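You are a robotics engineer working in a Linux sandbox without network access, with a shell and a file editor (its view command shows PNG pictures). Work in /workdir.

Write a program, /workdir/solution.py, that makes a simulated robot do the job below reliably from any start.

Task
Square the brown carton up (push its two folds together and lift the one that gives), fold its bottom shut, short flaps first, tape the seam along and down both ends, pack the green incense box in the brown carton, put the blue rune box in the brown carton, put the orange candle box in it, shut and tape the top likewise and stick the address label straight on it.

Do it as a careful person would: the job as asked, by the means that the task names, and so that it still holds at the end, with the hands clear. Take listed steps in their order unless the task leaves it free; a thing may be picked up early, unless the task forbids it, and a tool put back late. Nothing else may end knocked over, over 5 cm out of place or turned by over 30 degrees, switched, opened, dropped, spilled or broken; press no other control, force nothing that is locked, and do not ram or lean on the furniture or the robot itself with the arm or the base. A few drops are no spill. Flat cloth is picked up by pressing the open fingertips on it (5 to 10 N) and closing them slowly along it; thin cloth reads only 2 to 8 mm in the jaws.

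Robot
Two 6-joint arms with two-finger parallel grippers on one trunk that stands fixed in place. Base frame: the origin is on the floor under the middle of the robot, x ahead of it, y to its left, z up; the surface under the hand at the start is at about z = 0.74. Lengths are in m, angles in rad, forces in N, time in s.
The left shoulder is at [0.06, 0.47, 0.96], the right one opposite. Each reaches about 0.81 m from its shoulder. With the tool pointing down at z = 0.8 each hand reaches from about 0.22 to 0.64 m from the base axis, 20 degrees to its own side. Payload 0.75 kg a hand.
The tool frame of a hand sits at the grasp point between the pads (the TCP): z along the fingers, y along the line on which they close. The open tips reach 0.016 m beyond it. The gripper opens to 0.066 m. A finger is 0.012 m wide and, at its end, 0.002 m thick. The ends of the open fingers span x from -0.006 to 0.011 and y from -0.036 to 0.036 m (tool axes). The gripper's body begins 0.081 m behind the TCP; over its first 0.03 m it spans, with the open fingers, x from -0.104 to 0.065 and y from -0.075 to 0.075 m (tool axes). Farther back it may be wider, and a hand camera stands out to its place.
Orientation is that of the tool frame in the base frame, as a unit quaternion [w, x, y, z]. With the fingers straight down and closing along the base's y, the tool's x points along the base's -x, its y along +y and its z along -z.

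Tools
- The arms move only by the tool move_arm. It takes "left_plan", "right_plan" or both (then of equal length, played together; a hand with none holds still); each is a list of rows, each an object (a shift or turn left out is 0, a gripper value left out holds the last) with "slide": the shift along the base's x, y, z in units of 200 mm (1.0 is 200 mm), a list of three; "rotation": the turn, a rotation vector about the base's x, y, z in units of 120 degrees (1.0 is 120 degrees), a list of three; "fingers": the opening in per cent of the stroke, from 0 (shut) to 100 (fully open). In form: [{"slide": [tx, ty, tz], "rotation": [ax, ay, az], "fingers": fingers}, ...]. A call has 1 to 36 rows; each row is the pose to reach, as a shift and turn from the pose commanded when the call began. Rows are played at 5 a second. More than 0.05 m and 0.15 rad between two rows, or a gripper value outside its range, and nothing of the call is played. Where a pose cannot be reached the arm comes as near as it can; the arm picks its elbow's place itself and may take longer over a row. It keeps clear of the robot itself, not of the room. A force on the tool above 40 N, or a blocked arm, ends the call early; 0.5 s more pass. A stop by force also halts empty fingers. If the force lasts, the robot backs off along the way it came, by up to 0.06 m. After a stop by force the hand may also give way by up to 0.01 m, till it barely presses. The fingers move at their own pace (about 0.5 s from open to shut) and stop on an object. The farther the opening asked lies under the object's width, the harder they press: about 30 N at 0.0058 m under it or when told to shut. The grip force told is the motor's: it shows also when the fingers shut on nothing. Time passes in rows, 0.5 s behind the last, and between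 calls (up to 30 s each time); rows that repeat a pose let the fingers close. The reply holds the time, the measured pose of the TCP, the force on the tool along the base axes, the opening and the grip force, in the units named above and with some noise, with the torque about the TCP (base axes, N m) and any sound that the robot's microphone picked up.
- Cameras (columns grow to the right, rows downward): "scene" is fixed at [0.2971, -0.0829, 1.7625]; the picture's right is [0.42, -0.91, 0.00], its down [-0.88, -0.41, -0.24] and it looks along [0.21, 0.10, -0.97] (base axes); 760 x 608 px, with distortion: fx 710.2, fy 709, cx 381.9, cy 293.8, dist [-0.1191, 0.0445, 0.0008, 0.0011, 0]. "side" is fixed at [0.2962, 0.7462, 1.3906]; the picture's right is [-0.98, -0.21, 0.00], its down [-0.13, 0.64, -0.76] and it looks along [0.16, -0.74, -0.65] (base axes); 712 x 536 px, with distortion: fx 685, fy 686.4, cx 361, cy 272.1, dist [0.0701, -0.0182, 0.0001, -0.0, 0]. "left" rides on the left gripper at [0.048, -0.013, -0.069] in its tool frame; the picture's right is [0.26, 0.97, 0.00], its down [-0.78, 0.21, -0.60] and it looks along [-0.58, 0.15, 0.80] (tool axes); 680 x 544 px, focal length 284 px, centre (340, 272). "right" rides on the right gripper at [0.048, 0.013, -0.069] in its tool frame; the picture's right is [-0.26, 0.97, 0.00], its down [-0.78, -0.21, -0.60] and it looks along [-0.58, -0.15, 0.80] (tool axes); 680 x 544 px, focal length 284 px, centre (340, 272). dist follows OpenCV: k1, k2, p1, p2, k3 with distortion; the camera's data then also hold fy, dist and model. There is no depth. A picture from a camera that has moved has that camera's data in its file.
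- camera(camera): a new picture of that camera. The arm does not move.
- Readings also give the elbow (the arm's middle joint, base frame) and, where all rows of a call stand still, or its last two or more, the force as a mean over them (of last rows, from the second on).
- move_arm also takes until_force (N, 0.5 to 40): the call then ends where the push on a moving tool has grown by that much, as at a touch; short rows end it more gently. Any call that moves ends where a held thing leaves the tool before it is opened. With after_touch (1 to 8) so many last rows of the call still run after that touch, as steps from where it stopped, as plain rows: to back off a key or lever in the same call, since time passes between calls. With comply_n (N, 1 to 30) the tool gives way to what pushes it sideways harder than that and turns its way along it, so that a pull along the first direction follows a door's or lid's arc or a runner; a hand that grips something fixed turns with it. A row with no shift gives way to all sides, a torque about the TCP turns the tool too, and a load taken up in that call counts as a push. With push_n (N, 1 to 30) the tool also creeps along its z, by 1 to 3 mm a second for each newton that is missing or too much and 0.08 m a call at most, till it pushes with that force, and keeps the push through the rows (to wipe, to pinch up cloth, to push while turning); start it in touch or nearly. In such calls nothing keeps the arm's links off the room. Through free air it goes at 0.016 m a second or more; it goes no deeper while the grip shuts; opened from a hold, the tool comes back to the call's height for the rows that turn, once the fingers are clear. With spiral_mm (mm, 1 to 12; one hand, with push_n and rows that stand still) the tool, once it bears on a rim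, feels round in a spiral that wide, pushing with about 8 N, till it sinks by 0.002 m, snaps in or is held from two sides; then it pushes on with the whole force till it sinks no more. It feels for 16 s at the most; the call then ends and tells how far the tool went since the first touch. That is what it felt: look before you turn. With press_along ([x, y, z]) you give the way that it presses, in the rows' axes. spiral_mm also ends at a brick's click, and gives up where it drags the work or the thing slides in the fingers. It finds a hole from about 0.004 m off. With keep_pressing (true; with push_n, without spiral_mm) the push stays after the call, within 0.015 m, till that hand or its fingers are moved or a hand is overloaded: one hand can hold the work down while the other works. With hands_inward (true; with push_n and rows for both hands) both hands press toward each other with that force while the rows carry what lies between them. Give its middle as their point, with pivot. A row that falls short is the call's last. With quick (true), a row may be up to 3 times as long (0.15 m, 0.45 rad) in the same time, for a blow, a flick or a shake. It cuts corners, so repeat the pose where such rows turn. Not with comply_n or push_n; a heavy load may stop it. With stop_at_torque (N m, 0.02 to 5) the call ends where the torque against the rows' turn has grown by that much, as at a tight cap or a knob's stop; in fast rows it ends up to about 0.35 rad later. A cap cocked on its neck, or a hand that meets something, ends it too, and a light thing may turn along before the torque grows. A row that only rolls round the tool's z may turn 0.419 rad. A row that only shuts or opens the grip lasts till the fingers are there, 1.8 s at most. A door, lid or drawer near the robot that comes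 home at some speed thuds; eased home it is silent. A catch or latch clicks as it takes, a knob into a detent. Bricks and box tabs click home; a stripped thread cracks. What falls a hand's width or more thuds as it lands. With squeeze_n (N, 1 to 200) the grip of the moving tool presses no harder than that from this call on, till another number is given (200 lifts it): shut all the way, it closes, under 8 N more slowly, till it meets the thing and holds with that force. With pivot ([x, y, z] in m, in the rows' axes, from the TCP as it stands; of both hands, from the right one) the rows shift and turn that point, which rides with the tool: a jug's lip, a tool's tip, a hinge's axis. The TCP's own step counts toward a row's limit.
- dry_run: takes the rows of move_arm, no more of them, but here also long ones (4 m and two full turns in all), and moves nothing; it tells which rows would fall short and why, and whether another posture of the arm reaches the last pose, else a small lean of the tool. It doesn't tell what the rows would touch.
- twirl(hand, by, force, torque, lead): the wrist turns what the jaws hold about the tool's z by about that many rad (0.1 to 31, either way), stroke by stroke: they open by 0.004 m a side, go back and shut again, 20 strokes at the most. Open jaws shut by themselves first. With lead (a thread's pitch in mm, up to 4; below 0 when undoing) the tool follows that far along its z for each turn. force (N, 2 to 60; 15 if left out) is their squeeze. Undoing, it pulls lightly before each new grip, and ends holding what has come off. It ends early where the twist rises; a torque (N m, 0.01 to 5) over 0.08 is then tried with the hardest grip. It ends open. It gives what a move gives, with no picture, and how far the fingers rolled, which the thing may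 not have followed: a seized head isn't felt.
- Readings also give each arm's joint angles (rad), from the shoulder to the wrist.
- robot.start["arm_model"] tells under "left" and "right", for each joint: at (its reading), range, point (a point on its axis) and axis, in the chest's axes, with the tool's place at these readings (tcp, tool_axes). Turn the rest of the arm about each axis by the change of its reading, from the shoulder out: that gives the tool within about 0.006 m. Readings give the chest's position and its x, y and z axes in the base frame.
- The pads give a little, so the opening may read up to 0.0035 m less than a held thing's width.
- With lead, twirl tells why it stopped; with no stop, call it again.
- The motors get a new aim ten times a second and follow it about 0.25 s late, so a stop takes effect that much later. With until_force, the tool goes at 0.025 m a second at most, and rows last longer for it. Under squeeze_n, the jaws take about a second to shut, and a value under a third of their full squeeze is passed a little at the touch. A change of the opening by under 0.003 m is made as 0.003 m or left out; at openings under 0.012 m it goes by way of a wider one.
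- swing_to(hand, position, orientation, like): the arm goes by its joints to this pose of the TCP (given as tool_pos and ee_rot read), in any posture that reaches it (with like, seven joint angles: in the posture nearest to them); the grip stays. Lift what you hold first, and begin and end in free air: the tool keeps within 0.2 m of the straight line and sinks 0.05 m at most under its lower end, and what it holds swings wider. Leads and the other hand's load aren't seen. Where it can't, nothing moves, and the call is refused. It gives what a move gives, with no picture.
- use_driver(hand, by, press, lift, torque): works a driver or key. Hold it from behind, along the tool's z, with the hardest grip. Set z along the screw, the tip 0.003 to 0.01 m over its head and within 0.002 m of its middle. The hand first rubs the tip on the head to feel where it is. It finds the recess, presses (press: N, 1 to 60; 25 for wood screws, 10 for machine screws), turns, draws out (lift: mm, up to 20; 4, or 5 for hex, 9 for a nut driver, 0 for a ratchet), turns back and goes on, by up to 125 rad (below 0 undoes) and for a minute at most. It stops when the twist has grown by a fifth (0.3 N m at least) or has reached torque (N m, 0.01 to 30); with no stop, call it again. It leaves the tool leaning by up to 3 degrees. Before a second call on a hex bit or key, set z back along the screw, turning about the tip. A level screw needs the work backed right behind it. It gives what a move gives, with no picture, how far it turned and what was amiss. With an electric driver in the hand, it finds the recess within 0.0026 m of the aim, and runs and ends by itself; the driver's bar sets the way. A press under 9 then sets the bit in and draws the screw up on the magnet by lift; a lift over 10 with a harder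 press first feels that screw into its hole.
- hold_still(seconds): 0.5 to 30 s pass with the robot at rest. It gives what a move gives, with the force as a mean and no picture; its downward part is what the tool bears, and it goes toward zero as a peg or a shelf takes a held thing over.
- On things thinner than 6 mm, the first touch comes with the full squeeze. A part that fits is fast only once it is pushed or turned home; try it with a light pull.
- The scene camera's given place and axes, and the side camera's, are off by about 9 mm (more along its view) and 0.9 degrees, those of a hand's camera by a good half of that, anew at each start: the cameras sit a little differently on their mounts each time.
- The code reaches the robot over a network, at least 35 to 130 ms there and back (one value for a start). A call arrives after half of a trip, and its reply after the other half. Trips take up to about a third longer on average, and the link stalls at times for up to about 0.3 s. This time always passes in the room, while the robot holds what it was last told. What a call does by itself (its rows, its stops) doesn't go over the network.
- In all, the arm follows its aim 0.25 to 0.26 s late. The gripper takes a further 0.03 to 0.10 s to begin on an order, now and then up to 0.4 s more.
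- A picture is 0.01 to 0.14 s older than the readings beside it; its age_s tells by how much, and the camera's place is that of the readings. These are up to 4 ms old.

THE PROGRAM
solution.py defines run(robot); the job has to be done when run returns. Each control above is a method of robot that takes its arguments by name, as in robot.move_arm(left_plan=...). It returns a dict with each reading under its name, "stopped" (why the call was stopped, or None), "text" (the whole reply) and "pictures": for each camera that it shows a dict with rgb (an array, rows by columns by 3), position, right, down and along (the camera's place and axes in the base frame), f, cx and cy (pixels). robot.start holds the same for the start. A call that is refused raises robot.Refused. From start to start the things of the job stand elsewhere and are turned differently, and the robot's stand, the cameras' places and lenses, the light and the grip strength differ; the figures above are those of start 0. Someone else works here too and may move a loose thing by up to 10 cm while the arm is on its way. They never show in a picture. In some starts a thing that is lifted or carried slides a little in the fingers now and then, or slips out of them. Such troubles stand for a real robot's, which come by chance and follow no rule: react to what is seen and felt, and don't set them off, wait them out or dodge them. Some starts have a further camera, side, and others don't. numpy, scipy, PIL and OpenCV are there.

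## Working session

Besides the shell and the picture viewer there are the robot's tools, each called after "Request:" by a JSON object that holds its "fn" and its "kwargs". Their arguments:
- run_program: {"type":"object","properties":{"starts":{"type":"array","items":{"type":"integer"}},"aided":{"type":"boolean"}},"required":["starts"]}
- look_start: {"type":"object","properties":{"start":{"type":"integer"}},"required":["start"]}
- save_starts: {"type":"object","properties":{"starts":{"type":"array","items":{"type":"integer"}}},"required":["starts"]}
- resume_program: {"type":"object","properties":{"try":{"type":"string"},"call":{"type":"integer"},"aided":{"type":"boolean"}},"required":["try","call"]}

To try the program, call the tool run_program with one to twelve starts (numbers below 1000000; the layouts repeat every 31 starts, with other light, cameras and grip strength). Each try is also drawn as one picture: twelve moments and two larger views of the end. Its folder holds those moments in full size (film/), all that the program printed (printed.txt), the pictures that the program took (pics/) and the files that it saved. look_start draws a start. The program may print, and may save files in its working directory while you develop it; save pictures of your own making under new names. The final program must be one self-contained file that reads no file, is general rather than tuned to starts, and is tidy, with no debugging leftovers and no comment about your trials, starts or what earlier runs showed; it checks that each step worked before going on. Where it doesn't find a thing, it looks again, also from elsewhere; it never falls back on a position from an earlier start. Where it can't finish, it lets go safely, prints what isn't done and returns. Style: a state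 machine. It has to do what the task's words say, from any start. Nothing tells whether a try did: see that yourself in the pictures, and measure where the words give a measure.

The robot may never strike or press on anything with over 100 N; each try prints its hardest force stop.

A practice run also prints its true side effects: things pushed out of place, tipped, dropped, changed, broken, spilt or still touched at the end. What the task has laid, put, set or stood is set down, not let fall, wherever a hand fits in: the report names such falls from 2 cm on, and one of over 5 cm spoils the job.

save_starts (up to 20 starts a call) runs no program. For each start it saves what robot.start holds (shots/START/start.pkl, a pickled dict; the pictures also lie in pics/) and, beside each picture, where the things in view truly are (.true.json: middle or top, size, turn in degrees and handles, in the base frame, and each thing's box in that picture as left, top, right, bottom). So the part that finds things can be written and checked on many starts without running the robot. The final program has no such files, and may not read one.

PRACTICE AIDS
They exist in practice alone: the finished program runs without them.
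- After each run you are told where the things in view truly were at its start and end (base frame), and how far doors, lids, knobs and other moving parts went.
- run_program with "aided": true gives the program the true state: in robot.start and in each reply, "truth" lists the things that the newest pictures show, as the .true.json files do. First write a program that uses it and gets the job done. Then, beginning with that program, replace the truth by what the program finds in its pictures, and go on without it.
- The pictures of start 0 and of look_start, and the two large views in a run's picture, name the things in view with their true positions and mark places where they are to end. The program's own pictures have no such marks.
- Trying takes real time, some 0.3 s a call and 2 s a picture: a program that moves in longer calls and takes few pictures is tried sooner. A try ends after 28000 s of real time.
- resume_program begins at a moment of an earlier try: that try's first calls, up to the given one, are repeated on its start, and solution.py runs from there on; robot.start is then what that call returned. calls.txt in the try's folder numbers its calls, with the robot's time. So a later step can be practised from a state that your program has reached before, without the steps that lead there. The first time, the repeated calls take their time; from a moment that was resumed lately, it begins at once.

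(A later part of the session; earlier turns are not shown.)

```bash
cd /workdir && cat p/j_job.py && cat p/e_plan.py
```

```text
# ------------------------------------------------------------------ the job

class State(Enum):
    SURVEY = "find the things"
    LINE_UP = "line the flat carton up"
    SQUARE = "square the carton"
    STAND = "stand the carton up"
    TRUE_UP = "shear the carton till it is true"
    TURN = "turn the carton"
    SHORT_FLAPS = "fold the short flaps"
    LONG_FLAPS = "fold the long flaps"
    CREASE = "press the long flaps in"
    TAKE_GUN = "take the tape gun"
    TAPE = "tape the seam"
    PUT_GUN = "put the tape gun back"
    INSPECT_TAPE = "inspect the tape"
    TIP_OVER = "tip the carton over"
    SPREAD = "spread the top flaps"
    PICK = "pick a box up"
    STOW = "put a box into the carton"
    PEEL = "take the label"
    STICK = "stick the label on"
    INSPECT_LABEL = "inspect the label"
    RECOVER = "let go and look again"
    DONE = "done"


class Job(PackWork):
    """The state machine. Each state acts and looks at the outcome; what is seen decides on the next state."""

    PATIENCE = 10       # visits to any one state

    def __init__(self, robot):
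        super().__init__(robot)
        self.surveyed = self.tape_laid = self.labelled = False
        self.goal = None                # the place that the carton is to be taken to
        self.guises = []                # the carton before and after the step that went wrong
        self.dropped = []               # boxes that have slipped from the fingers
        self.strips = []                # whether each of those on the seam in work has sounded right
        self.tries = 0                  # that are left with the present grip on the tape gun
        self.visits = Counter()

    # -------------------------------------------------------------- transitions

    @property
    def holder(self):
        return next((arm for arm in self.arms if arm.thing), None)

    @property
    def unpacked(self):
        return [box for box in self.boxes if box not in self.carton.contents]

    def unspread(self):
        """Two opposite flaps that are still in the way of packing, if any."""
        pairs = (("far", "near"), ("left", "right"))
        return next((names for names in pairs if max(map(self.carton.flap, names)) > -25), None)

    def off_station(self):
        """The station if the carton stands too far from it; else None."""
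        shift, turn = self.footing.gap(self.station())
        return None if shift < 0.03 and turn < rad(9) else self.station()

    def by_way_of(self, place, state):
        """That state, unless the carton has to be taken to a place first."""
        self.goal = place
        return state if place is None else State.LINE_UP if self.carton.lying else State.TURN

    def due(self):
        """The state that comes next, by what is known of the things."""
        carton, held = self.carton, self.holder and self.holder.thing
        if not self.surveyed:
            return State.SURVEY
        folded = min(carton.flap("near"), carton.flap("far"))
        if self.tape_laid:
            return State.INSPECT_TAPE
        if held is self.gun:
            return State.TAPE if self.tries and not carton.taped and folded >= CREASED else State.PUT_GUN
        if held:
            return State.STICK if held is self.label else State.STOW
        if self.gun_home:
            return State.TAKE_GUN
        if carton.lying and carton.skew < 65:
            return self.by_way_of(self.berth() if carton.skew < 20 else None, State.SQUARE)
        if carton.lying:
            return State.STAND
        if carton.skew < 87 - 4 * self.visits[State.TRUE_UP] and carton.flap("left") < BENT:
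            return State.TRUE_UP
        if carton.bottom_shut and self.unpacked:
            return self.by_way_of(self.off_station(), State.SPREAD if self.unspread() else State.PICK)
        if not carton.taped:
            if min(carton.flap("left"), carton.flap("right")) < max(44, 56 - 6 * self.visits[State.SHORT_FLAPS]):
                return self.by_way_of(self.off_station(), State.SHORT_FLAPS)
            if folded < CREASED:
                return self.by_way_of(self.off_station(), State.LONG_FLAPS if folded < BENT else State.CREASE)
            return self.by_way_of(self.taping_place(), State.TAKE_GUN)
        if not carton.bottom_shut:
            return self.by_way_of(self.tipping_place(), State.TIP_OVER)
        if self.label_laid:
            return State.INSPECT_LABEL
        return State.DONE if self.labelled else self.by_way_of(self.labelling_place(), State.PEEL)

    # -------------------------------------------------------------- actions

    def do(self, state):
        actions = {
            State.SURVEY: self.begin,
            State.LINE_UP: lambda: self.line_up(self.goal),
            State.SQUARE: self.square,
            State.STAND: self.stand,
            State.TRUE_UP: self.stand,
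            State.TURN: lambda: self.turn(self.goal),
            State.SHORT_FLAPS: self.fold_short_flaps,
            State.LONG_FLAPS: self.fold_long_flaps,
            State.CREASE: self.crease_long_flaps,
            State.TAKE_GUN: self.arm_with_gun,
            State.TAPE: self.seal,
            State.PUT_GUN: self.put_gun_back,
            State.INSPECT_TAPE: self.inspect_tape,
            State.TIP_OVER: self.tip_over,
            State.SPREAD: lambda: self.spread(self.unspread()),
            State.PICK: lambda: self.pick(self.unpacked[0]),
            State.STOW: lambda: self.stow(self.holder),
            State.PEEL: self.peel,
            State.STICK: self.stick,
            State.INSPECT_LABEL: self.inspect_label,
            State.RECOVER: self.recover,
        }
        actions[state]()

    def begin(self):
        for arm in self.arms:
            self.resume(arm)
        self.rest()
        self.survey()
        self.surveyed = True

    def arm_with_gun(self):
        self.tries = 3
        self.take_gun()

    def seal(self):
        """Lay a strip. With the seam out of reach, the gun is to go back for a fresh start."""
        self.tries -= 1
        try:
            self.strips.append(self.tape())
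        except NoWay:
            self.tries = 0
            raise
        self.tape_laid = True

    def inspect_tape(self):
        """One sound strip will do. Flawed ones mend each other, so less is asked the more there are."""
        covered, down_the_end = self.look_at_tape()
        count, self.tape_laid = len(self.strips), False
        if covered and (down_the_end or count > 4) and (self.strips[-1] or count > 2):
            self.carton.taped, self.strips = True, []

    def inspect_label(self):
        self.labelled, self.label_laid = self.label_is_on(), False

    def recover(self):
        """Let go of what is not being carried, draw back, and look what has become of things."""
        for arm in self.arms:
            if arm.thing and arm.thing is not self.label and arm.width < 0.005:
                self.dropped += [arm.thing] * (arm.thing in self.boxes)
                arm.carry(None)
            if not arm.thing and (arm.width > 0.001 or self.label_laid):
                self.grip([arm], min(STROKE, arm.width + 0.02))
            self.withdraw(arm)
            self.resume(arm)
        if self.surveyed:
            self.reread(self.guises)
        while self.dropped:
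            self.retrieve(self.dropped[0])
            self.dropped.pop(0)

    def wind_up(self):
        """Put back what is still held, take the hands clear and say what is not done."""
        carton = self.carton
        for action in (self.put_gun_back if self.right.thing is self.gun else
                       lambda: self.holder and self.put_down(self.holder), self.rest):
            try:
                action()
            except Trouble as trouble:
                print(f"Trouble as I wound up: {trouble}")
        done = {"square the carton": carton.skew > 65, "shut and tape its bottom": carton.bottom_shut or carton.taped,
                **{f"pack the {box.name}": box in carton.contents for box in self.boxes},
                "shut and tape its top": carton.bottom_shut and carton.taped, "stick the label on": self.labelled,
                "put the tape gun back": not self.gun_home}
        undone = [step for step, is_done in done.items() if not is_done]
        print("Not done: " + "; ".join(undone) if undone else "The job is done.")

    def run(self):
        state = self.due()
        while state is not State.DONE and self.visits[state] < self.PATIENCE:
            self.visits[state] += 1
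            before = self.carton.guise
            try:
                self.do(state)
                before = self.carton.guise
                state = self.due()
            except (Trouble, ValueError) as trouble:
                print(f"Trouble as I tried to {state.value}: {trouble}")
                if state is not State.RECOVER:
                    self.guises = [self.carton.guise, before]
                state = State.RECOVER
        self.wind_up()


def run(robot):
    Job(robot).run()


# ------------------------------------------------------------------ planning

ROOMY = 0.04            # clearances count up to this


def clearance(balls, solids, touchable=(), other=None):
    """For each posture, how far the balls stay from the solids and from other balls. Fingertips may meet the touchable."""
    middles, radii = balls
    room = np.full(middles.shape[:2], ROOMY)
    for solid, first in [(solid, 0) for solid in solids] + [(solid, FINGERTIPS) for solid in touchable]:
        extent = np.abs(solid.pose.R) @ solid.half + ROOMY
        near = (np.abs(middles - solid.pose.p) < extent + radii[:, None]).all(-1)
        near[:, :first] = False
        if near.any():
            room[near] = np.minimum(room[near], solid.distance(middles[near]) - radii[np.nonzero(near)[1]])
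    room = room.min(1)
    if other is not None:
        for i, theirs in enumerate(np.broadcast_to(other[0], (len(middles),) + other[0].shape[1:])):
            room[i] = min(room[i], (cdist(middles[i], theirs) - radii[:, None] - other[1]).min())
    return room


def swept(balls):
    """The balls of many postures as those of one."""
    return balls[0].reshape(1, -1, 3), np.tile(balls[1], len(balls[0]))


class Way:
    """A way of doing a tool path: what made it and with which option, its steps and postures, and how well it goes."""

    def __init__(self, make, option, price, steps, postures):
        self.make, self.option, self.price, self.steps, self.postures = make, option, price, steps, postures
        self.ease, self.room, self.merit = ease(postures), 1.0, 0.0     # room is the share of the clearance that is enough

    def anew(self):
        """Its steps for where the things are now known to be."""
        return self.make(*self.option)


def best_way(arm, make, options, room, cost=None, least=0.002, enough=0.015, bends=(1, -1)):
    """Among the tool paths make(*option), the best that the arm can follow with room(postures) to spare; else None.

    Of two that both go with ease, the one of less cost(*option) wins.
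    """
    best = None
    for price, option in sorted(((cost(*option) if cost else 0, option) for option in options), key=lambda pair: pair[0]):
        if best and best.merit > 0.19 - price:
            break
        steps = make(*option)
        if any(norm(step.pose @ (-Z * HAND_LENGTH) - arm.shoulder) > UPPER_ARM + FOREARM for step in steps):
            continue
        poses = [step.pose for step in steps[:1] + filled(steps, [3] * len(steps))]
        for bend in bends:
            way = Way(make, option, price, steps, arm.ik(poses, bend))
            way.merit = min(way.ease, 0.2) - price - 0.004 * np.abs(way.postures[0] - arm.goal).sum()
            if way.ease > 0 and (best is None or way.merit > best.merit):
                spare = room(way.postures).min()
                way.room, way.merit = spare / enough, way.merit - 25 * max(0, enough - spare)
                if spare > least and (best is None or way.merit > best.merit):
                    best = way
    return best


def merit(plan, *arguments):
    """How well the way or ways that this plan gives go, up to 1; -1 if there are none."""
    try:
        ways = plan(*arguments)
    except Trouble:
        return -1.0
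    ways = [ways] if isinstance(ways, Way) else ways.values()
    return min(min(way.ease / 0.15, way.room, 1.0) for way in ways) * (1 - max(way.price for way in ways))


def best_of(options, value, cost):
    """The option whose value, which is 1 at most, less its cost is greatest; and that value."""
    best = (-np.inf, None, -1.0)
    for option in sorted(options, key=lambda option: cost(*option)):
        if best[0] > 1 - cost(*option):
            break
        worth = value(*option)
        best = max(best, (worth - cost(*option), option, worth), key=lambda entry: entry[0])
    return best[1:]


def route(arm, goal, solids, other, opening, detours):
    """Postures, ending at the goal, between which the joints can turn evenly without meeting anything.

    The detours, each a list of postures, are tried first.
    """
    start, random = arm.goal, np.random.default_rng(0)
    opening = max(arm.width, opening or 0)

    def room(postures):
        return clearance(arm.balls(postures, opening), solids, (), other)

    ends = np.array([start, goal])
    tight = room(ends)
    tight = np.minimum(tight * 0.7, tight - 0.002)

    def free(a, b):
        postures = np.linspace(a, b, 2 + int((np.abs(b - a) * (14, 14, 11, 5, 6, 3)).sum() * 2))
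        need = (tight + 0.03 * np.abs(postures[:, None] - ends).sum(-1)).min(1)
        return (room(postures) > np.minimum(need, 0.02)).all()

    for vias in detours:
        if all(free(a, b) for a, b in zip([start] + vias, vias + [goal])):
            return vias + [goal]
    reached = [[start], [goal]]
    for attempt in range(400):
        for end, near, far in ((0, *reached), (1, *reached[::-1])):
            wild = min(1.0, 0.15 + attempt / 120)
            via = (ends[end] + (ends[1 - end] - ends[end]) * random.uniform(0, 0.5) * random.integers(0, 2, 6)
                   - vec(0, 0.6, 0, 0, 0, 0) * random.uniform(0.1, 1) + random.normal(0, wild, 6) * (0.3, 0.2, 0.4, 1, 0.7, 1))
            via = np.clip(via, RANGE[:, 0], RANGE[:, 1])
            if not free(ends[end], via):
                continue
            near.append(via)
            for partner in [far[0]] + sorted(far[1:], key=lambda q: np.abs(q - via).sum())[:2]:
                if free(via, partner):
                    return ([via, partner] if end == 0 else [partner, via]) + [goal]
    raise NoWay(f"no free way for the {arm.hand} arm")
```

```bash
cd /workdir && cat p/d_motion.py && cat p/z_dbg.py && cat v/sf.py v/x.py v/tt.py res.sh sm.sh
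```

```text
# ------------------------------------------------------------------ motion

class Arm(Limb):
    """One soft arm: where it is, where it is meant to be, and the command that takes it there."""

    def __init__(self, hand, side):
        super().__init__(side)
        self.hand, self.told = hand, Limb(side)                                         # as the robot believes it to be
        self.offsets = Guess(np.zeros(6), np.radians([0.8, 0.5, 0.5, 2.5, 1.6, 2.2]))   # true angles less readings
        self.camera = Camera(hand, self)
        self.read = self.goal = self.asked = self.sent = None
        self.adrift = True              # whether the robot's command may differ from the one sent
        self.rub = np.zeros(6)          # the side on which each joint's friction bears
        self.trim = np.zeros(6)         # what feedback has added to the command
        self.force = np.zeros(3)        # with which it is pushing
        self.width = 0.0
        self.thing = self.grasp = self.held = self.load = None
        self.origin = None              # the pose in which it took what it holds
        self.carry(None)

    def carry(self, thing, grasp=Pose()):
        """Note what the hand holds, if anything, and that thing's pose in the tool frame."""
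        self.thing, self.grasp = thing, grasp
        self.held = thing and thing.balls(grasp)
        self.load = (thing.weight * Z, grasp @ thing.balance) if thing else (np.zeros(3), TIP)

    def take(self, reply):
        q = np.delete(np.array(reply[self.hand + "_joint angles"], float), 2)
        tool, J = self.told.jacobian(q)
        self.read = q + np.linalg.pinv(J[:3], 0.05) @ (np.array(reply[self.hand + "_tool_pos"]) - tool.p)
        self.width = reply[self.hand + "_gripper_width"]

    def restart(self, reply):
        """The robot has put its command where the arm stands."""
        self.sent = Pose(reply[self.hand + "_tool_pos"], from_quat(reply[self.hand + "_ee_rot"]))
        self.goal, self.asked, self.adrift = self.q, self.read, True
        self.rub, self.trim, self.force = np.zeros(6), np.zeros(6), np.zeros(3)

    @property
    def q(self):
        return self.read + self.offsets.value

    @property
    def pose(self):
        return self.fk(self.q)

    @property
    def aim(self):
        return self.fk(self.goal)

    def balls(self, postures=None, opening=None):
        postures = self.q[None] if postures is None else postures
        return self.cover(postures, self.width if opening is None else opening, self.held)

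    def command(self, q, step=None):
        """The posture to ask for so that the arm goes to posture q, bearing its load and pushing as the step says."""
        self.rub = np.clip(self.rub + (q - self.goal) / 0.002, -1, 1)
        self.goal, self.force = q, step.force if step else np.zeros(3)
        sag, friction = self.sag_and_friction(q)
        lead = sag + friction * self.rub + self.trim
        tool, J = self.jacobian(q)
        for force, point in (self.load, (self.force, step.at if step else TIP)):
            lead = lead + J.T @ np.r_[force, np.cross(tool.R @ point, force)] / STIFFNESS
        return np.clip(q - self.offsets.value + lead, LIMITS[:, 0] + 0.003, LIMITS[:, 1] - 0.003)


class Step:
    """A pose on a tool path, with the force to push with at a point of the tool."""

    def __init__(self, pose, force=(0, 0, 0), at=TIP):
        self.pose, self.force, self.at = pose, np.array(force, float), at

    def moved(self, shift):
        return Step(self.pose.moved(shift))

    def backed(self, distance):
        return Step(self.pose.backed(distance))

    def toward(self, other, t):
        point = Pose(other.at)
        pose = (self.pose @ point).toward(other.pose @ point, t) @ point.inv()
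        return Step(pose, self.force + (other.force - self.force) * t, other.at)

    def rows_to(self, other, pace):
        shift, turn = self.pose.gap(other.pose)
        return math.ceil(max(1, shift / pace, turn / min(0.14, pace * 12), norm(other.force - self.force) / 2.6) - 0.05)


def touch(frame, point, axes, at=TIP, force=(0, 0, 0)):
    """The step that puts a point of the tool on a point of a frame; axes and force are given in that frame too."""
    return Step(frame @ Pose(point - axes @ at, axes), frame.R @ force, at)


def filled(steps, parts):
    """The steps after the first, each reached in its number of parts."""
    return [start.toward(end, (i + 1) / n) if i + 1 < n else end
            for start, end, n in zip(steps, steps[1:], parts) for i in range(n)]


def rows_between(arm, start, end):
    """Into how many rows a move between two postures has to be cut."""
    n = max(1, math.ceil(np.abs(end - start).max() / 0.14))
    while True:
        tool = arm.fk(np.linspace(start, end, n + 1))
        shift = np.linalg.norm(np.diff(tool.p, axis=0), axis=1).max()
        turn = np.arccos(np.clip(((tool.R[1:] * tool.R[:-1]).sum(axis=(1, 2)) - 1) / 2, -1, 1)).max()
        worst = max(shift / 0.044, turn / 0.135)
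        if worst <= 1:
            return n
        n = max(n + 1, math.ceil(n * worst))


class Body:
    """Both arms and the cameras, in true (calibrated) coordinates."""

    def __init__(self, robot):
        self.robot = robot
        self.arms = self.left, self.right = Arm("left", 1), Arm("right", -1)
        self.scene = Camera("scene")
        self.heard = ""
        for arm in self.arms:
            arm.take(robot.start)
            arm.restart(robot.start)
            View(arm.camera, robot.start["pictures"][arm.hand], self.arms)

    def other(self, arm):
        return self.left if arm is self.right else self.right

    def call(self, name, **arguments):
        try:
            reply = getattr(self.robot, name)(**arguments)
        except self.robot.Refused as refusal:
            raise Trouble(f"{name} was refused: {refusal}") from None
        if "left_tool_pos" in reply:
            for arm in self.arms:
                arm.take(reply)
        self.heard += str(reply.get("heard") or "")
        return reply

    def listen(self):
        """What has been heard since this was last asked."""
        heard, self.heard = self.heard, ""
        return heard

    def picture(self, camera):
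        return View(camera, self.call("camera", camera=camera.name)["pictures"][camera.name], self.arms)

    def check(self, reply, arms):
        fault = reply["stopped"] or next((key for key in reply if "out of reach" in key), None)
        if fault:
            for arm in arms:
                arm.restart(reply)
            raise Trouble(fault)

    def swing(self, arm, q, halvings=2):
        """Go to a posture by the joints, in shorter swings if need be; this also fixes what the command is."""
        start, asked = arm.goal, arm.command(q)
        pose = arm.told.fk(asked)
        try:
            reply = self.call("swing_to", hand=arm.hand, position=pose.p.tolist(), orientation=to_quat(pose.R),
                              like=np.insert(asked, 2, 0).tolist())
        except Trouble:
            arm.goal = start
            if not halvings:
                raise
            for posture in ((start + q) / 2, q):
                self.swing(arm, posture, halvings - 1)
        else:
            arm.asked, arm.sent, arm.adrift = asked, pose, False
            self.check(reply, [arm])

    def resume(self, arm):
        """At the start and after a stop, the command is only roughly known; a small swing upwards fixes it."""
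        if arm.adrift:
            self.swing(arm, arm.goal - vec(0, 0.03, 0, 0, 0, 0))

    def play(self, plans, opening=None, **options):
        """Play lists of (posture, step), one for each arm, together."""
        rows = {arm: [] for arm in plans}
        for i in range(max(len(plan) for plan in plans.values())):
            asked = {arm: arm.command(*plan[min(i, len(plan) - 1)]) for arm, plan in plans.items()}
            parts = max(rows_between(arm, arm.asked, asked[arm]) for arm in plans)
            for arm in plans:
                rows[arm] += [arm.told.fk(q) for q in np.linspace(arm.asked, asked[arm], parts + 1)[1:]]
                arm.asked = asked[arm]
        fingers = {} if opening is None else {"fingers": float(np.clip(opening / STROKE * 100, 0, 100))}
        for first in range(0, len(rows[next(iter(plans))]), 36):
            arguments = dict(options)
            for arm in plans:
                base, part = arm.sent, rows[arm][first:first + 36]
                arguments[arm.hand + "_plan"] = [{"slide": ((pose.p - base.p) / 0.2).tolist(), **fingers,
                                                  "rotation": (lg(pose.R @ base.R.T) / rad(120)).tolist()} for pose in part]
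                arm.sent = part[-1]
            self.check(self.call("move_arm", **arguments), plans)

    def follow(self, paths, pace=0.025, opening=None):
        """Go straight from step to step at so many metres a row; the arms' lists are equally long and run together."""
        paths = {arm: [Step(arm.aim, arm.force)] + steps for arm, steps in paths.items()}
        parts = np.max([[a.rows_to(b, pace) for a, b in zip(steps, steps[1:])] for steps in paths.values()], axis=0)
        plans = {}
        for arm, steps in paths.items():
            steps = filled(steps, parts)
            postures = arm.ik([step.pose for step in steps], np.sign(arm.goal[4]))
            if ease(np.vstack([arm.goal, postures])) < -0.12:
                raise Trouble(f"the {arm.hand} arm cannot follow its path")
            plans[arm] = list(zip(postures, steps))
        self.play(plans, opening)

    def pass_through(self, arm, postures, opening=None):
        """Go through postures by the joints. A straight wrist is crossed by swings, as tool paths stick there."""
        fine = [q for a, b in zip([arm.goal] + postures, postures)
                for q in a + (b - a) * ramp(0, 1, 0.13 / max(np.abs(b - a).max(), 1e-6))[:, None]]
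        run, crossing = [], abs(arm.goal[4]) < STRAIGHT_WRIST * 0.9
        for q in fine:
            bent = abs(q[4]) > STRAIGHT_WRIST * 0.9
            if bent and not crossing:
                run.append((q, None))
                continue
            if run:
                self.play({arm: run}, opening)
            run, crossing = [], not bent
            if bent or (np.abs(q - arm.goal).max() > 0.45 and abs(q[4]) > 0.06):
                self.swing(arm, q)
        if run or opening is not None:
            self.play({arm: run or [(arm.goal, None)]}, opening)

    def settle(self, *arms, within=0.0012):
        """In free air, take out what is left between aim and reading."""
        for _ in range(3):
            off = [arm for arm in arms
                   if norm(arm.pose @ TIP - arm.aim @ TIP) > within or arm.pose.gap(arm.aim)[1] > 0.012]
            if not off:
                break
            for arm in off:
                error = arm.goal - arm.q
                matters = np.abs(error) > vec(1, 1, 1.5, 2.5, 2.5, 5) * 1e-3
                turning = matters & (np.sign(error) != np.sign(arm.rub))
                arm.rub = np.where(matters, np.sign(error), arm.rub)
                arm.trim = np.clip(arm.trim + np.where(turning, 0.3, 0.9) * error * matters, -0.06, 0.06)
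            self.play({arm: [(arm.goal, None)] for arm in off})

    def feel(self, steps, height, point):
        """Lower hands under their steps till a point of each bears on a level top; tells how far off that reads."""
        for depth, pace in ((0.008, 0.012), (-0.007, 0.003)):
            self.follow({arm: [step.moved(Z * (height + depth - (step.pose @ point)[2]))] for arm, step in steps.items()}, pace)
            if depth > 0:
                self.settle(*steps)
        return {arm: (arm.pose @ point)[2] - height for arm in steps}

    def grip(self, arms, opening):
        self.play({arm: [(arm.goal, None)] * 2 for arm in arms}, opening)


# ---- debugging aids (development builds only)
import base64, io, pickle, time, traceback, zlib
np.set_printoptions(precision=4, suppress=True, linewidth=170)
_LOG = open('log.txt', 'w')
def log(*a): print(*a, file=_LOG); _LOG.flush()
REC, TRUTH, LIVE, CALL0, RESUME, OPT = [], {}, set(), [0], None, {'stop': None, 'side': False, 'hook': None}
def ncall(): return CALL0[0] + len(REC)
def _see(r):
    if 'truth' in r:
        LIVE.clear()
        for t in r['truth']: TRUTH[t['name']] = t; LIVE.add(t['name']); SEEN[t['name']] = ncall()
SEEN = {}
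_call = Body.call
def _dcall(self, name, **kw):
    try: r = _call(self, name, **kw)
    except Trouble as e: REC.append((name, None, {})); log('  #%d' % ncall(), e); raise
    REC.append((name, kw.get('camera'), {k: v for k, v in r.items() if k not in ('pictures', 'text')}))
    _see(r)
    if r.get('stopped'): log('  #%d STOP' % ncall(), r['stopped'][:150])
    for k in r:
        if ('reach' in k or 'hear' in k) and r[k] and str(r[k]).replace('rip', '').replace('snap', '').strip(', '): log('  #%d' % ncall(), k, r[k])
    return r
Body.call = _dcall
def tground(t, turn=0): return flat_pose(t['centre'][0], t['centre'][1], rad(t['yaw'] + turn))
def mm(v): return '(' + ','.join('%.0f' % (x * 1e3) for x in v) + ')'
def true_carton(since=0):
    T = {n: t for n, t in TRUTH.items() if n.startswith('brown carton') and 'inside' not in n}; W = ['left', 'right', 'front', 'back']
    live = [n for n in T if SEEN[n] >= ncall() - since or n in LIVE]
    if len(live) < 3: return None
    walls = sorted([n for n in T if n.endswith('wall')], key=lambda n: -SEEN[n])
    th = 90 if not walls else 180 - T[walls[0]]['now'] if 'back' in walls[0] else T[walls[0]]['now']
    c, pts, fl = Carton(), {}, {}
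    for end, s in (('bottom', 1), ('top', -1)):
        fl[end] = [T.get(f'brown carton {w} {end} flap', {'now': 0})['now'] for w in W]; c.form.value[:] = [th] + fl[end]; S = c.shape()
        for i, w in enumerate(W):
            pts['brown carton' if w == 'front' else f'brown carton {w} wall'] = S[i].pose.p; pts[f'brown carton {w} {end} flap'] = S[4 + i].pose.p * (1, 1, s)
    a, d = np.array([pts[n] for n in live]), np.array([T[n]['centre'] for n in live])
    R = Rotation.align_vectors(d - d.mean(0), a - a.mean(0))[0].as_matrix()
    return Pose(d.mean(0) - R @ a.mean(0), R) @ Pose(-X * WIDTH / 2 * math.cos(rad(th))), th, fl
def report(j, since=3):
    c = j.carton; s = f"M {mm(c.middle.p)} h{deg(c.ground.yaw):.0f} " + ' '.join('%.0f' % v for v in c.form.value); t = true_carton(since)
    if t:
        P, th, fl = t; tilt = deg(math.acos(min(1, np.abs(P.R[2]).max()))); f = fl['top' if c.bottom_shut else 'bottom']; o = fl['bottom' if c.bottom_shut else 'top']
        if c.bottom_shut: f = [f[0], f[1], f[3], f[2]]
        s += f" | T d{mm(c.middle.p - P.p)} dh{deg(wrap(c.ground.yaw - P.yaw)):.1f} tilt{tilt:.0f} {th:.0f} " + ' '.join('%.0f' % v for v in f) + ' / ' + ' '.join('%.0f' % v for v in o)
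    return s
def st(a): return f"{a.hand[0]} tip{mm(a.pose @ TIP)} err{mm(a.pose @ TIP - a.aim @ TIP)} w{a.width * 1e3:.1f}"
def _wrap(cls, name, after):
    f = getattr(cls, name)
    def g(self, *a, **k):
        r = f(self, *a, **k); after(self, r, *a, **k); return r
    setattr(cls, name, g)
SHARES = []
_wrap(Cell, 'track', lambda j, r, th, *a, **k: SHARES.append(r))
_wrap(Cell, 'confirm', lambda j, r, th, *a: NOTES.append('cf%.2f' % SHARES[-1]))
_wrap(Cell, 'watch', lambda j, r, **k: NOTES.append('w%.2f' % SHARES[-1]))
_wrap(Body, 'feel', lambda j, r, *a: NOTES.append('feel' + mm(r.values())))
_agree = agreement
def agreement(*a, **k):
    r = _agree(*a, **k); AG[:] = [r]; return r
AG = [0]
def gun_error(j):
    t, c = TRUTH.get('red tape gun'), true_carton(3)
    if j.right.thing is not j.gun or 'red tape gun' not in LIVE or not c: return ''
    M = j.carton.middle.inv() @ j.right.pose @ j.right.grasp; P = c[0].inv()
    if j.carton.bottom_shut: P = Pose(R=Rx(math.pi)) @ P
    dc, dh = M @ vec(-0.141, 0.05, 0) - P @ vec(*t['centre']), M @ vec(-0.235, 0.032, 0) - P @ vec(*t['handles'][0]); return mm(dc + (dc - dh) * 1.5)
_wrap(TapeWork, 'regrasp', lambda j, r, a, *k: NOTES.append('rg%.2f/%.0f' % (AG[0], deg(lg(a.grasp.R @ Rx(math.pi))[1])) + gun_error(j)))
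_wrap(TapeWork, 'tape_shows', lambda j, r, *a: NOTES.append(''.join('?' if x != x else '#' if x > TAPE_SHOWS else '.' for x in r) + '%.2f' % np.nanmin(np.r_[r, 9])))
_wrap(TapeWork, 'tape', lambda j, r: NOTES.append('OK' if r else 'FLAWED'))
NOTES = []
def rel(j, name, pose):
    t, c = TRUTH.get(name), true_carton(3)
    if not t or not c or name not in LIVE: return name[:5] + '?'
    P = c[0] @ Pose(R=Rx(math.pi)); return f"{name[:5]}{mm(P.inv() @ vec(*t['centre']))}{wrap(t['yaw'] - deg(P.yaw), 90):.0f}"
_wrap(PackWork, 'stow', lambda j, r, a: NOTES.append('tr%.2f ' % SHARES[-1] + ' '.join(rel(j, b.name, None) for b in list(j.carton.contents)[-1:])))
_wrap(PackWork, 'label_is_on', lambda j, r: NOTES.append(f"{r} tr{SHARES[-1]:.2f} " + rel(j, 'address label', None) + ' M%.1f' % deg(wrap(j.label.pose.yaw - j.carton.ground.yaw, math.pi))))
_wrap(PackWork, 'stick', lambda j, r: NOTES.append(f"tr{SHARES[-1]:.2f} {j.label_hold}"))
_wrap(TapeWork, 'take', lambda j, r, a, *k: NOTES.append('w%.1f' % (a.width * 1e3)))
_wrap(TapeWork, 'put_gun_back', lambda j, r: NOTES.append('tr%.2f' % SHARES[-1]))
class _P(pickle.Pickler):
    def persistent_id(s, o):
        if o is s.robot: return 'robot'
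        if isinstance(o, type) and globals().get(o.__name__) is o and o.__module__ == Pose.__module__: return o.__name__
class _U(pickle.Unpickler):
    def persistent_load(s, n): return s.robot if n == 'robot' else globals()[n]
def checkpoint(j, name):
    with open('ck_%04d_%s.pkl' % (ncall(), name), 'wb') as f: p = _P(f, 4); p.robot = j.robot; p.dump((ncall(), {k: v for k, v in j.__dict__.items() if not callable(v)}, TRUTH, SEEN))
_do = Job.do
class Halt(BaseException): pass
def _ddo(self, state):
    if OPT['stop'] and OPT['stop'](self, state): checkpoint(self, state.name); raise Halt
    checkpoint(self, state.name); n = ncall(); NOTES.clear()
    try: _do(self, state)
    except Trouble as e:
        tb = traceback.extract_tb(e.__traceback__); log(f'{n} {state.name} TROUBLE #{ncall()} {e}', [f.name for f in tb[1:] if f.name not in ('g', 'do', '<lambda>')][-3:], *NOTES, 'last%.2f' % (SHARES or [0])[-1], report(self)); raise
    log(f'{n} {state.name}', *NOTES, report(self))
Job.do = _ddo
def side(j):
    try: j.call('camera', camera='side')
    except Trouble: j.call('camera', camera='scene')
def restore(robot):
    u = _U(io.BytesIO(zlib.decompress(base64.b64decode(RESUME)))); u.robot = robot; n, d, T, S = u.load(); CALL0[0] = n; TRUTH.update(T); SEEN.update(S)
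    class Blank:
        start = None
    j = Job.__new__(Job); keep = Body.__init__; Body.__init__ = lambda s, r: None; Job.__init__(j, robot); Body.__init__ = keep; j.__dict__.update(d)
    for old, new in zip([j.gun, j.feeder, j.leaflet] + j.boxes, [make_gun(), make_feeder(), make_leaflet()] + []): old.parts = new.parts
    return j
def run(robot):
    _see(robot.start); j = restore(robot) if RESUME else Job(robot)
    try: (OPT['hook'] or Job.run)(j)
    except Halt: pass
    except Exception: log(traceback.format_exc())
    finally: checkpoint(j, 'END'); pickle.dump(({k: v for k, v in robot.start.items() if k not in ('pictures', 'text')}, REC), open('rec.pkl', 'wb')); log('calls', ncall(), 'cpu %.0f' % time.process_time())
import sys as _sys
_fo = Body.follow
SF = {'pace': 0.012, 'n': 14}
def _dfo(j, paths, pace=0.025, *a, **k):
    f = _sys._getframe(1)
    if f.f_code.co_name != 'sweep': return _fo(j, paths, pace, *a, **k)
    U = j.carton.top.inv(); n = len(paths[j.left])
    for i in range(min(n, SF['n'])):
        _fo(j, {arm: s[i:i + 1] for arm, s in paths.items()}, pace); P, th, fl = true_carton(0); r = REC[-1][2]; Q = U @ P
        log('  ', i, 'L', mm(U @ j.left.pose @ FORE_CORNER), mm(U @ j.left.aim @ FORE_CORNER), 'R', mm(U @ j.right.pose @ FORE_CORNER), mm(U @ j.right.aim @ FORE_CORNER), 'F', r['left_wrist_force'][1], r['right_wrist_force'][1], 'c', mm(Q.p), '%.0f' % deg(Q.yaw), 'sk%.0f' % th, *['%.0f' % v for v in fl['bottom']])
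    raise Halt
Body.follow = _dfo
OPT['stop']=lambda j,s: j.visits[State.RECOVER]>4 or j.visits[s]>{State.TURN:8,State.PICK:7,State.STOW:5,State.TAPE:7,State.INSPECT_TAPE:8}.get(s,4)
import sys as _sys
_fo = Body.follow
TT = {'all': False, 'line': []}
def _dfo(j, paths, *a, **k):
    h = len(j.heard); _fo(j, paths, *a, **k); f = _sys._getframe(1)
    if f.f_code.co_name != 'go' or j.right.thing is not j.gun: return
    a = j.right; U = j.carton.top.inv(); g = TRUTH.get('red tape gun'); tc = true_carton(0); M = U @ a.pose @ a.grasp; F = f.f_back
    while F.f_code.co_name != 'tape': F = F.f_back
    s = j.heard[h:].replace('rip', 'r').replace('snap', 'S').replace(', ', '')
    if not g: r = F.f_locals['roller'](); TT['line'].append(f"{r[0]*1e3:.0f},{r[2]*1e3:.0f}{s}"); return
    c, hd = U @ vec(*g['centre']), U @ vec(*g['handles'][0]); d, m = c - hd, M.R @ vec(0.094, 0.018, 0); th = wrap(math.atan2(d[0], d[2]) - math.atan2(m[0], m[2]))
    r = c + Ry(th) @ M.R @ vec(0.141, -0.05, 0); r[1] += (d - m)[1] * 1.5; car = U @ tc[0].p + Z * 0.0505 if tc else np.zeros(3); r = r - car
    if TT['all']: log('   ', f.f_back.f_lineno % 100, f"c{mm(car[:2])} w{a.width * 1e3:.1f} est{mm(F.f_locals['roller']())} true{mm(r)} {deg(th):.0f}", s)
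    TT['line'].append(f"{r[0]*1e3:.0f},{r[2]*1e3:.0f}" + (f"/{deg(th):.0f}" if abs(th) > 0.06 else '') + s)
Body.follow = _dfo
_wrap(TapeWork, 'taping_ways', lambda j, r, g: TW.__setitem__(0, r['tape'].option))
TW = [0]
_wrap(TapeWork, 'tape', lambda j, r: (log('   ', TW[0], ' '.join(TT['line'])), TT['line'].clear()))
#!/bin/bash
# res.sh RUN CALL [python lines]: build a solution that goes on from a checkpoint
f=$(ls runs/$1*/ck_$(printf %04d $2)_*.pkl | head -1); echo $f
python3 -c "
import sys,zlib,base64; print('RESUME =',repr(base64.b64encode(zlib.compress(open('$f','rb').read())).decode()))" > v/res.py
shift; shift; for l in "$@"; do if [ -f "$l" ]; then cat "$l"; else echo "$l"; fi; done >> v/res.py
./mk.sh v/res.py
#!/bin/bash
# sm.sh [n]: short logs
for d in $(ls -d runs/*/ | sort | tail -${1:-1}); do echo "== $d"; grep -E "${G:-.}" $d/log.txt | grep -vE "${V:-^$}" | sed -E 's/ M \([^|]*\| T d[^ ]* dh[^ ]* tilt0//; s/ M \(.*//; s/ 90 90 90 90 90 \/.*//; s/ \/ [-0-9 ]*$//' | cut -c1-${W:-420}; grep -v "^Trouble" $d/printed.txt | tail -3 | cut -c1-300; done
```

```bash
cd /workdir && ls runs | tail -12; for d in runs/097* runs/098* runs/099*; do echo $d; cat $d/log.txt | cut -c1-200; done; sed -n 1,120p p/b_things.py
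```

```text
093_start108
094_start98
095_start98
096_start131
096_start136
096_start139
096_start143
096_start145
096_start148
097_start148
098_start148
099_start145
runs/097_start148
   0 L (129,-1,51) (129,-0,51) R (-127,2,50) (-129,-0,51) F 2.0 -0.8 c (0,6,-50) 0 sk87 -9 -10 1 0
   1 L (119,-1,52) (118,0,53) R (-117,1,55) (-118,0,53) F 4.2 -4.9 c (1,6,-49) 0 sk84 -4 -4 1 0
   2 L (107,-1,50) (106,0,53) R (-105,0,53) (-106,0,53) F 3.9 -3.3 c (2,5,-49) -0 sk82 7 9 1 0
   3 L (97,-3,50) (95,0,51) R (-92,3,53) (-95,-0,51) F 3.4 -2.8 c (1,-8,-50) 6 sk74 14 16 -2 -2
   4 L (81,5,44) (84,0,47) R (-77,7,49) (-84,-0,47) F 1.6 -1.5 c (7,-25,-50) 30 sk46 4 3 -1 -1
   5 L (68,4,40) (71,0,44) R (-65,6,45) (-71,0,44) F 7.2 -6.5 c (18,-17,-51) 39 sk37 4 3 -1 -1
   6 L (57,2,37) (60,-0,39) R (-57,2,39) (-59,0,39) F 8.2 -7.0 c (25,-20,-50) 41 sk32 3 3 -1 -1
   7 L (51,1,32) (52,-0,31) R (-53,-2,32) (-52,-0,30) F 8.3 -7.0 c (27,-26,-50) 41 sk28 4 4 -2 -2
   8 L (48,-0,23) (48,-0,20) R (-50,-4,21) (-48,0,20) F 3.2 -1.9 c (28,-30,-51) 41 sk25 5 5 -4 -3
   9 L (48,0,12) (46,-0,8) R (-50,-5,15) (-46,-0,8) F 4.6 -2.7 c (28,-32,-51) 41 sk24 6 6 -5 -4
   10 L (47,-3,10) (46,-0,-4) R (-50,-9,5) (-46,-0,-4) F 11.4 -6.7 c (30,-36,-51) 41 sk23 7 4 -5 -4
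   11 L (48,-6,2) (49,0,-15) R (-51,-9,0) (-49,-0,-15) F 6.6 -4.1 c (29,-38,-51) 40 sk22 1 2 -1 -1
   12 L (51,-9,2) (54,-0,-26) R (-61,-2,-32) (-54,0,-26) F 4.1 -0.2 c (20,-33,-50) 40 sk28 1 2 -1 -1
   13 L (50,-9,2) (52,-0,-22) R (-54,1,-26) (-52,0,-22) F 9.1 -2.8 c (23,-34,-51) 40 sk27 1 2 -1 -1
calls 165 cpu 1
runs/098_start148
   0 L (132,-1,51) (129,0,51) R (-128,1,50) (-129,0,51) F 2.4 0.4 c (1,6,-50) 1 sk87 -9 -10 1 0
   1 L (119,-0,52) (118,0,53) R (-117,1,56) (-118,0,53) F 4.5 -4.3 c (1,6,-49) 1 sk87 -4 -5 1 0
   2 L (108,0,50) (106,0,53) R (-105,1,53) (-106,-0,53) F 3.8 -4.0 c (2,6,-50) 1 sk89 7 8 1 0
   3 L (98,-1,52) (95,0,51) R (-94,0,53) (-95,0,51) F 5.2 -5.8 c (1,6,-50) 1 sk89 16 18 1 0
   4 L (86,-1,48) (84,-0,47) R (-83,0,49) (-84,0,47) F 5.2 -5.0 c (1,6,-50) 1 sk89 29 29 1 0
   5 L (75,-2,42) (71,0,44) R (-72,-1,44) (-71,0,44) F 9.4 -8.3 c (1,5,-50) 1 sk89 41 41 1 0
   6 L (67,-5,35) (60,-0,39) R (-63,-3,36) (-59,0,39) F 10.0 -10.4 c (0,2,-51) 1 sk89 53 53 1 0
   7 L (58,-6,28) (52,0,31) R (-56,-3,28) (-52,-0,30) F 9.6 -10.0 c (1,2,-50) 0 sk89 66 65 1 0
   8 L (53,-5,19) (48,0,20) R (-50,-1,19) (-48,0,20) F 1.7 -1.8 c (0,4,-51) 0 sk89 77 76 1 0
   9 L (52,-4,8) (46,0,8) R (-48,-1,8) (-46,0,8) F 1.0 -1.9 c (0,4,-51) 0 sk89 89 87 1 0
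   10 L (52,-9,3) (46,0,-4) R (-47,-4,6) (-46,0,-4) F 7.7 -7.6 c (2,2,-51) 1 sk88 95 89 2 -1
   11 L (56,-10,-14) (49,0,-15) R (-48,-6,5) (-49,0,-15) F 6.7 -7.2 c (2,1,-51) 0 sk87 115 90 2 -1
   12 L (59,-4,-29) (54,0,-26) R (-49,-7,5) (-54,0,-26) F -2.0 -1.8 c (2,1,-51) 0 sk87 130 90 2 -1
   13 L (57,-5,-24) (52,0,-22) R (-50,-8,4) (-52,-0,-22) F 6.3 -10.1 c (2,-1,-51) 0 sk87 125 91 2 -1
calls 165 cpu 1
runs/099_start145
   0 L (129,0,52) (129,0,51) R (-126,-1,53) (-126,0,52) F 2.6 1.7 c (6,2,-50) 2 sk89 -8 -8 1 0
   1 L (118,-1,54) (117,0,53) R (-115,-1,55) (-115,-0,54) F 4.5 -5.8 c (6,1,-50) 2 sk88 -3 -2 1 0
   2 L (107,0,54) (106,0,53) R (-105,-2,55) (-104,0,53) F 5.0 -3.3 c (4,1,-48) 3 sk88 8 9 1 0
   3 L (96,-0,55) (94,-0,51) R (-93,-2,55) (-93,0,50) F 4.9 -4.8 c (3,0,-50) 5 sk86 16 21 1 0
   4 L (84,-0,50) (84,-0,47) R (-82,-1,50) (-82,-0,47) F 5.4 -4.7 c (2,0,-50) 5 sk86 30 32 0 0
   5 L (71,-0,43) (71,0,44) R (-72,-2,42) (-69,0,43) F 9.1 -10.3 c (1,0,-50) 5 sk86 42 44 -1 -1
   6 L (65,-2,37) (59,0,39) R (-64,-4,37) (-58,0,38) F 12.7 -12.4 c (1,-2,-50) 5 sk86 52 54 -2 -2
   7 L (58,-5,30) (52,0,30) R (-55,-4,30) (-51,0,30) F 11.2 -10.4 c (1,-3,-51) 4 sk86 64 65 -2 -2
   8 L (53,-5,21) (48,0,20) R (-49,-3,21) (-47,0,19) F 4.8 -3.0 c (1,-2,-51) 4 sk87 76 75 -2 -2
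   9 L (50,-4,8) (46,0,8) R (-47,-2,8) (-46,0,8) F 0.0 0.5 c (1,-2,-51) 4 sk87 91 88 -2 -2
   10 L (50,-10,6) (46,0,-4) R (-47,-6,6) (-46,0,-4) F 5.8 -8.7 c (1,-5,-51) 4 sk87 94 89 -2 -2
   11 L (53,-15,2) (49,0,-15) R (-47,-9,5) (-49,0,-15) F 5.8 -7.2 c (1,-8,-51) 4 sk87 99 90 -2 -3
   12 L (55,-16,-0) (54,0,-26) R (-48,-9,4) (-54,0,-26) F -2.5 2.1 c (1,-8,-51) 4 sk87 102 90 -2 -2
   13 L (56,-14,-1) (52,0,-22) R (-48,-9,4) (-52,0,-22) F 5.3 -7.2 c (1,-8,-51) 4 sk87 103 90 -2 -2
calls 158 cpu 1


# ------------------------------------------------------------------ things

TABLE, TRAY = 0.74, 0.749
LENGTH, WIDTH, HEIGHT, BOARD, FLAP = 0.22, 0.15, 0.101, 0.0035, 0.075
HALF_LENGTH, HALF_WIDTH = LENGTH / 2 + BOARD, WIDTH / 2 + BOARD
HINGE = {"left": 0.0472, "right": 0.0472, "near": 0.0513, "far": 0.0513}
ON_FLAPS, ON_BOTTOM = HINGE["near"] + FLAP, HINGE["near"] + BOARD / 2
BOXES = {"green incense box": ("green", (0.15, 0.036, 0.026)), "blue rune box": ("blue", (0.085, 0.052, 0.032)),
         "orange candle box": ("orange", (0.055, 0.055, 0.05))}
LABEL_LENGTH, LABEL_WIDTH, FEEDER_TOP = 0.114, 0.076, 0.824
BENT, CREASED = 22, 41          # degrees from which a long flap holds the short ones down, and can be taped
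ROLLER = 0.0125
ROUGHLY, CLOSELY = (0.03, 0.03, 0, 0, 0, 0.3), (0.004, 0.004, 0, 0, 0, 0.04)       # spreads of a pose on a level top


class Solid:
    """A box shape, or a drum about its z: the pose of its middle, its size and its colour."""

    def __init__(self, pose, size, colour=None, drum=False):
        self.pose = pose if isinstance(pose, Pose) else Pose(pose)
        self.half, self.colour, self.drum = np.asarray(size, float) / 2, colour, drum

    def placed(self, frame):
        return Solid(frame @ self.pose, self.half * 2, self.colour, self.drum)

    def distance(self, points):
        """Signed distance of points from its surface."""
        local = (points - self.pose.p) @ self.pose.R
        d = np.abs(local) - self.half
        if self.drum:
            d[..., 0], d[..., 1] = np.hypot(local[..., 0], local[..., 1]) - self.half[0], -1
        return np.linalg.norm(np.maximum(d, 0), axis=-1) + np.minimum(d.max(axis=-1), 0)

    def corners(self):
        if self.drum:
            return self.pose @ self.edges(0.02)[0]
        return self.pose @ (self.half * np.array(list(itertools.product((-1, 1), repeat=3))))

    def edges(self, step):
        """Points along its edges and the edges' directions, in its own frame."""
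        if self.drum:
            angle = ramp(0, 2 * math.pi, min(0.6, step / self.half[0]))
            rim = Rz(np.tile(angle, 2))
            return rim[..., 0] * self.half[0] + np.repeat([Z, -Z], len(angle), 0) * self.half[2], rim[..., 1]
        points, directions = [], []
        for axis in np.flatnonzero(self.half > step / 2):
            along, n = np.eye(3)[axis], round(2 * self.half[axis] / step)
            run = ((np.arange(n) + 0.5) / n * 2 - 1)[:, None] * along
            points += [(run + np.insert(signs, axis, 0)) * self.half for signs in itertools.product((-1, 1), repeat=2)]
            directions += [np.tile(along, (4 * n, 1))]
        return np.vstack(points), np.vstack(directions)

    def hit(self, eye, rays):
        """How far along each ray from the eye it is met (inf if not), and its normal there."""
        o, d = (eye - self.pose.p) @ self.pose.R, rays @ self.pose.R + 1e-12
        near, far = (-self.half * np.sign(d) - o) / d, (self.half * np.sign(d) - o) / d
        if self.drum:
            a, b = (d[:, :2] ** 2).sum(1), d[:, :2] @ o[:2]
            root = b * b - a * (o[:2] @ o[:2] - self.half[0] ** 2)
            root = np.sign(root) * np.sqrt(np.abs(root))
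            near[:, :2], far[:, :2] = ((-b - root) / a)[:, None], ((-b + root) / a)[:, None]
        depth = near.max(1)
        return np.where((depth < far.min(1)) & (depth > 0), depth, np.inf), self.pose.R.T[near.argmax(1)]

    def balls(self):
        """Rows (x, y, z, radius) of balls that roughly fill it."""
        radius = max(self.half.min(), 0.006)
        grid = [np.linspace(-1, 1, math.ceil(h / radius * 1.3)) * (h - radius) if h > radius else [0] for h in self.half]
        middles = self.pose @ np.array(list(itertools.product(*grid)))
        middles = middles[self.distance(middles) < -0.7 * self.half.min()]
        return np.column_stack([middles, np.full(len(middles), radius)])


class Thing:
    """Solids that move as one. Its pose is a base, a correction that is being estimated, and how it rests."""

    def __init__(self, name, parts, rest=Pose(), symmetry=2 * math.pi, weight=0.0, balance=(0, 0, 0)):
        self.name, self.parts, self.rest, self.symmetry = name, parts, rest, symmetry
        self.weight, self.balance = weight, balance
        self.base = self.shift = None
        self.put(Pose())

    def put(self, base, spread=ROUGHLY):
        self.base, self.shift = base, Guess(np.zeros(6), spread)

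    @property
    def ground(self):
        return self.base @ self.shift.pose

    @property
    def pose(self):
        return self.ground @ self.rest

    def solids(self):
        pose = self.pose
        return [part.placed(pose) for part in self.shape()]

    @property
    def centre(self):
        return np.mean([solid.pose.p for solid in self.solids()], axis=0)

    def balls(self, pose):
        return np.vstack([part.placed(pose).balls() for part in self.parts])

    def shape(self):
        return self.parts

    def guesses(self):
        return [self.shift]


class Carton(Thing):
    """The carton about the middle of its walls: x along it to the left, y to the near wall, z to the end in work.

    Its form is the angle between its walls, then how far each flap of that end is folded (degrees).
    """

    FLAPS = tuple(HINGE)
```

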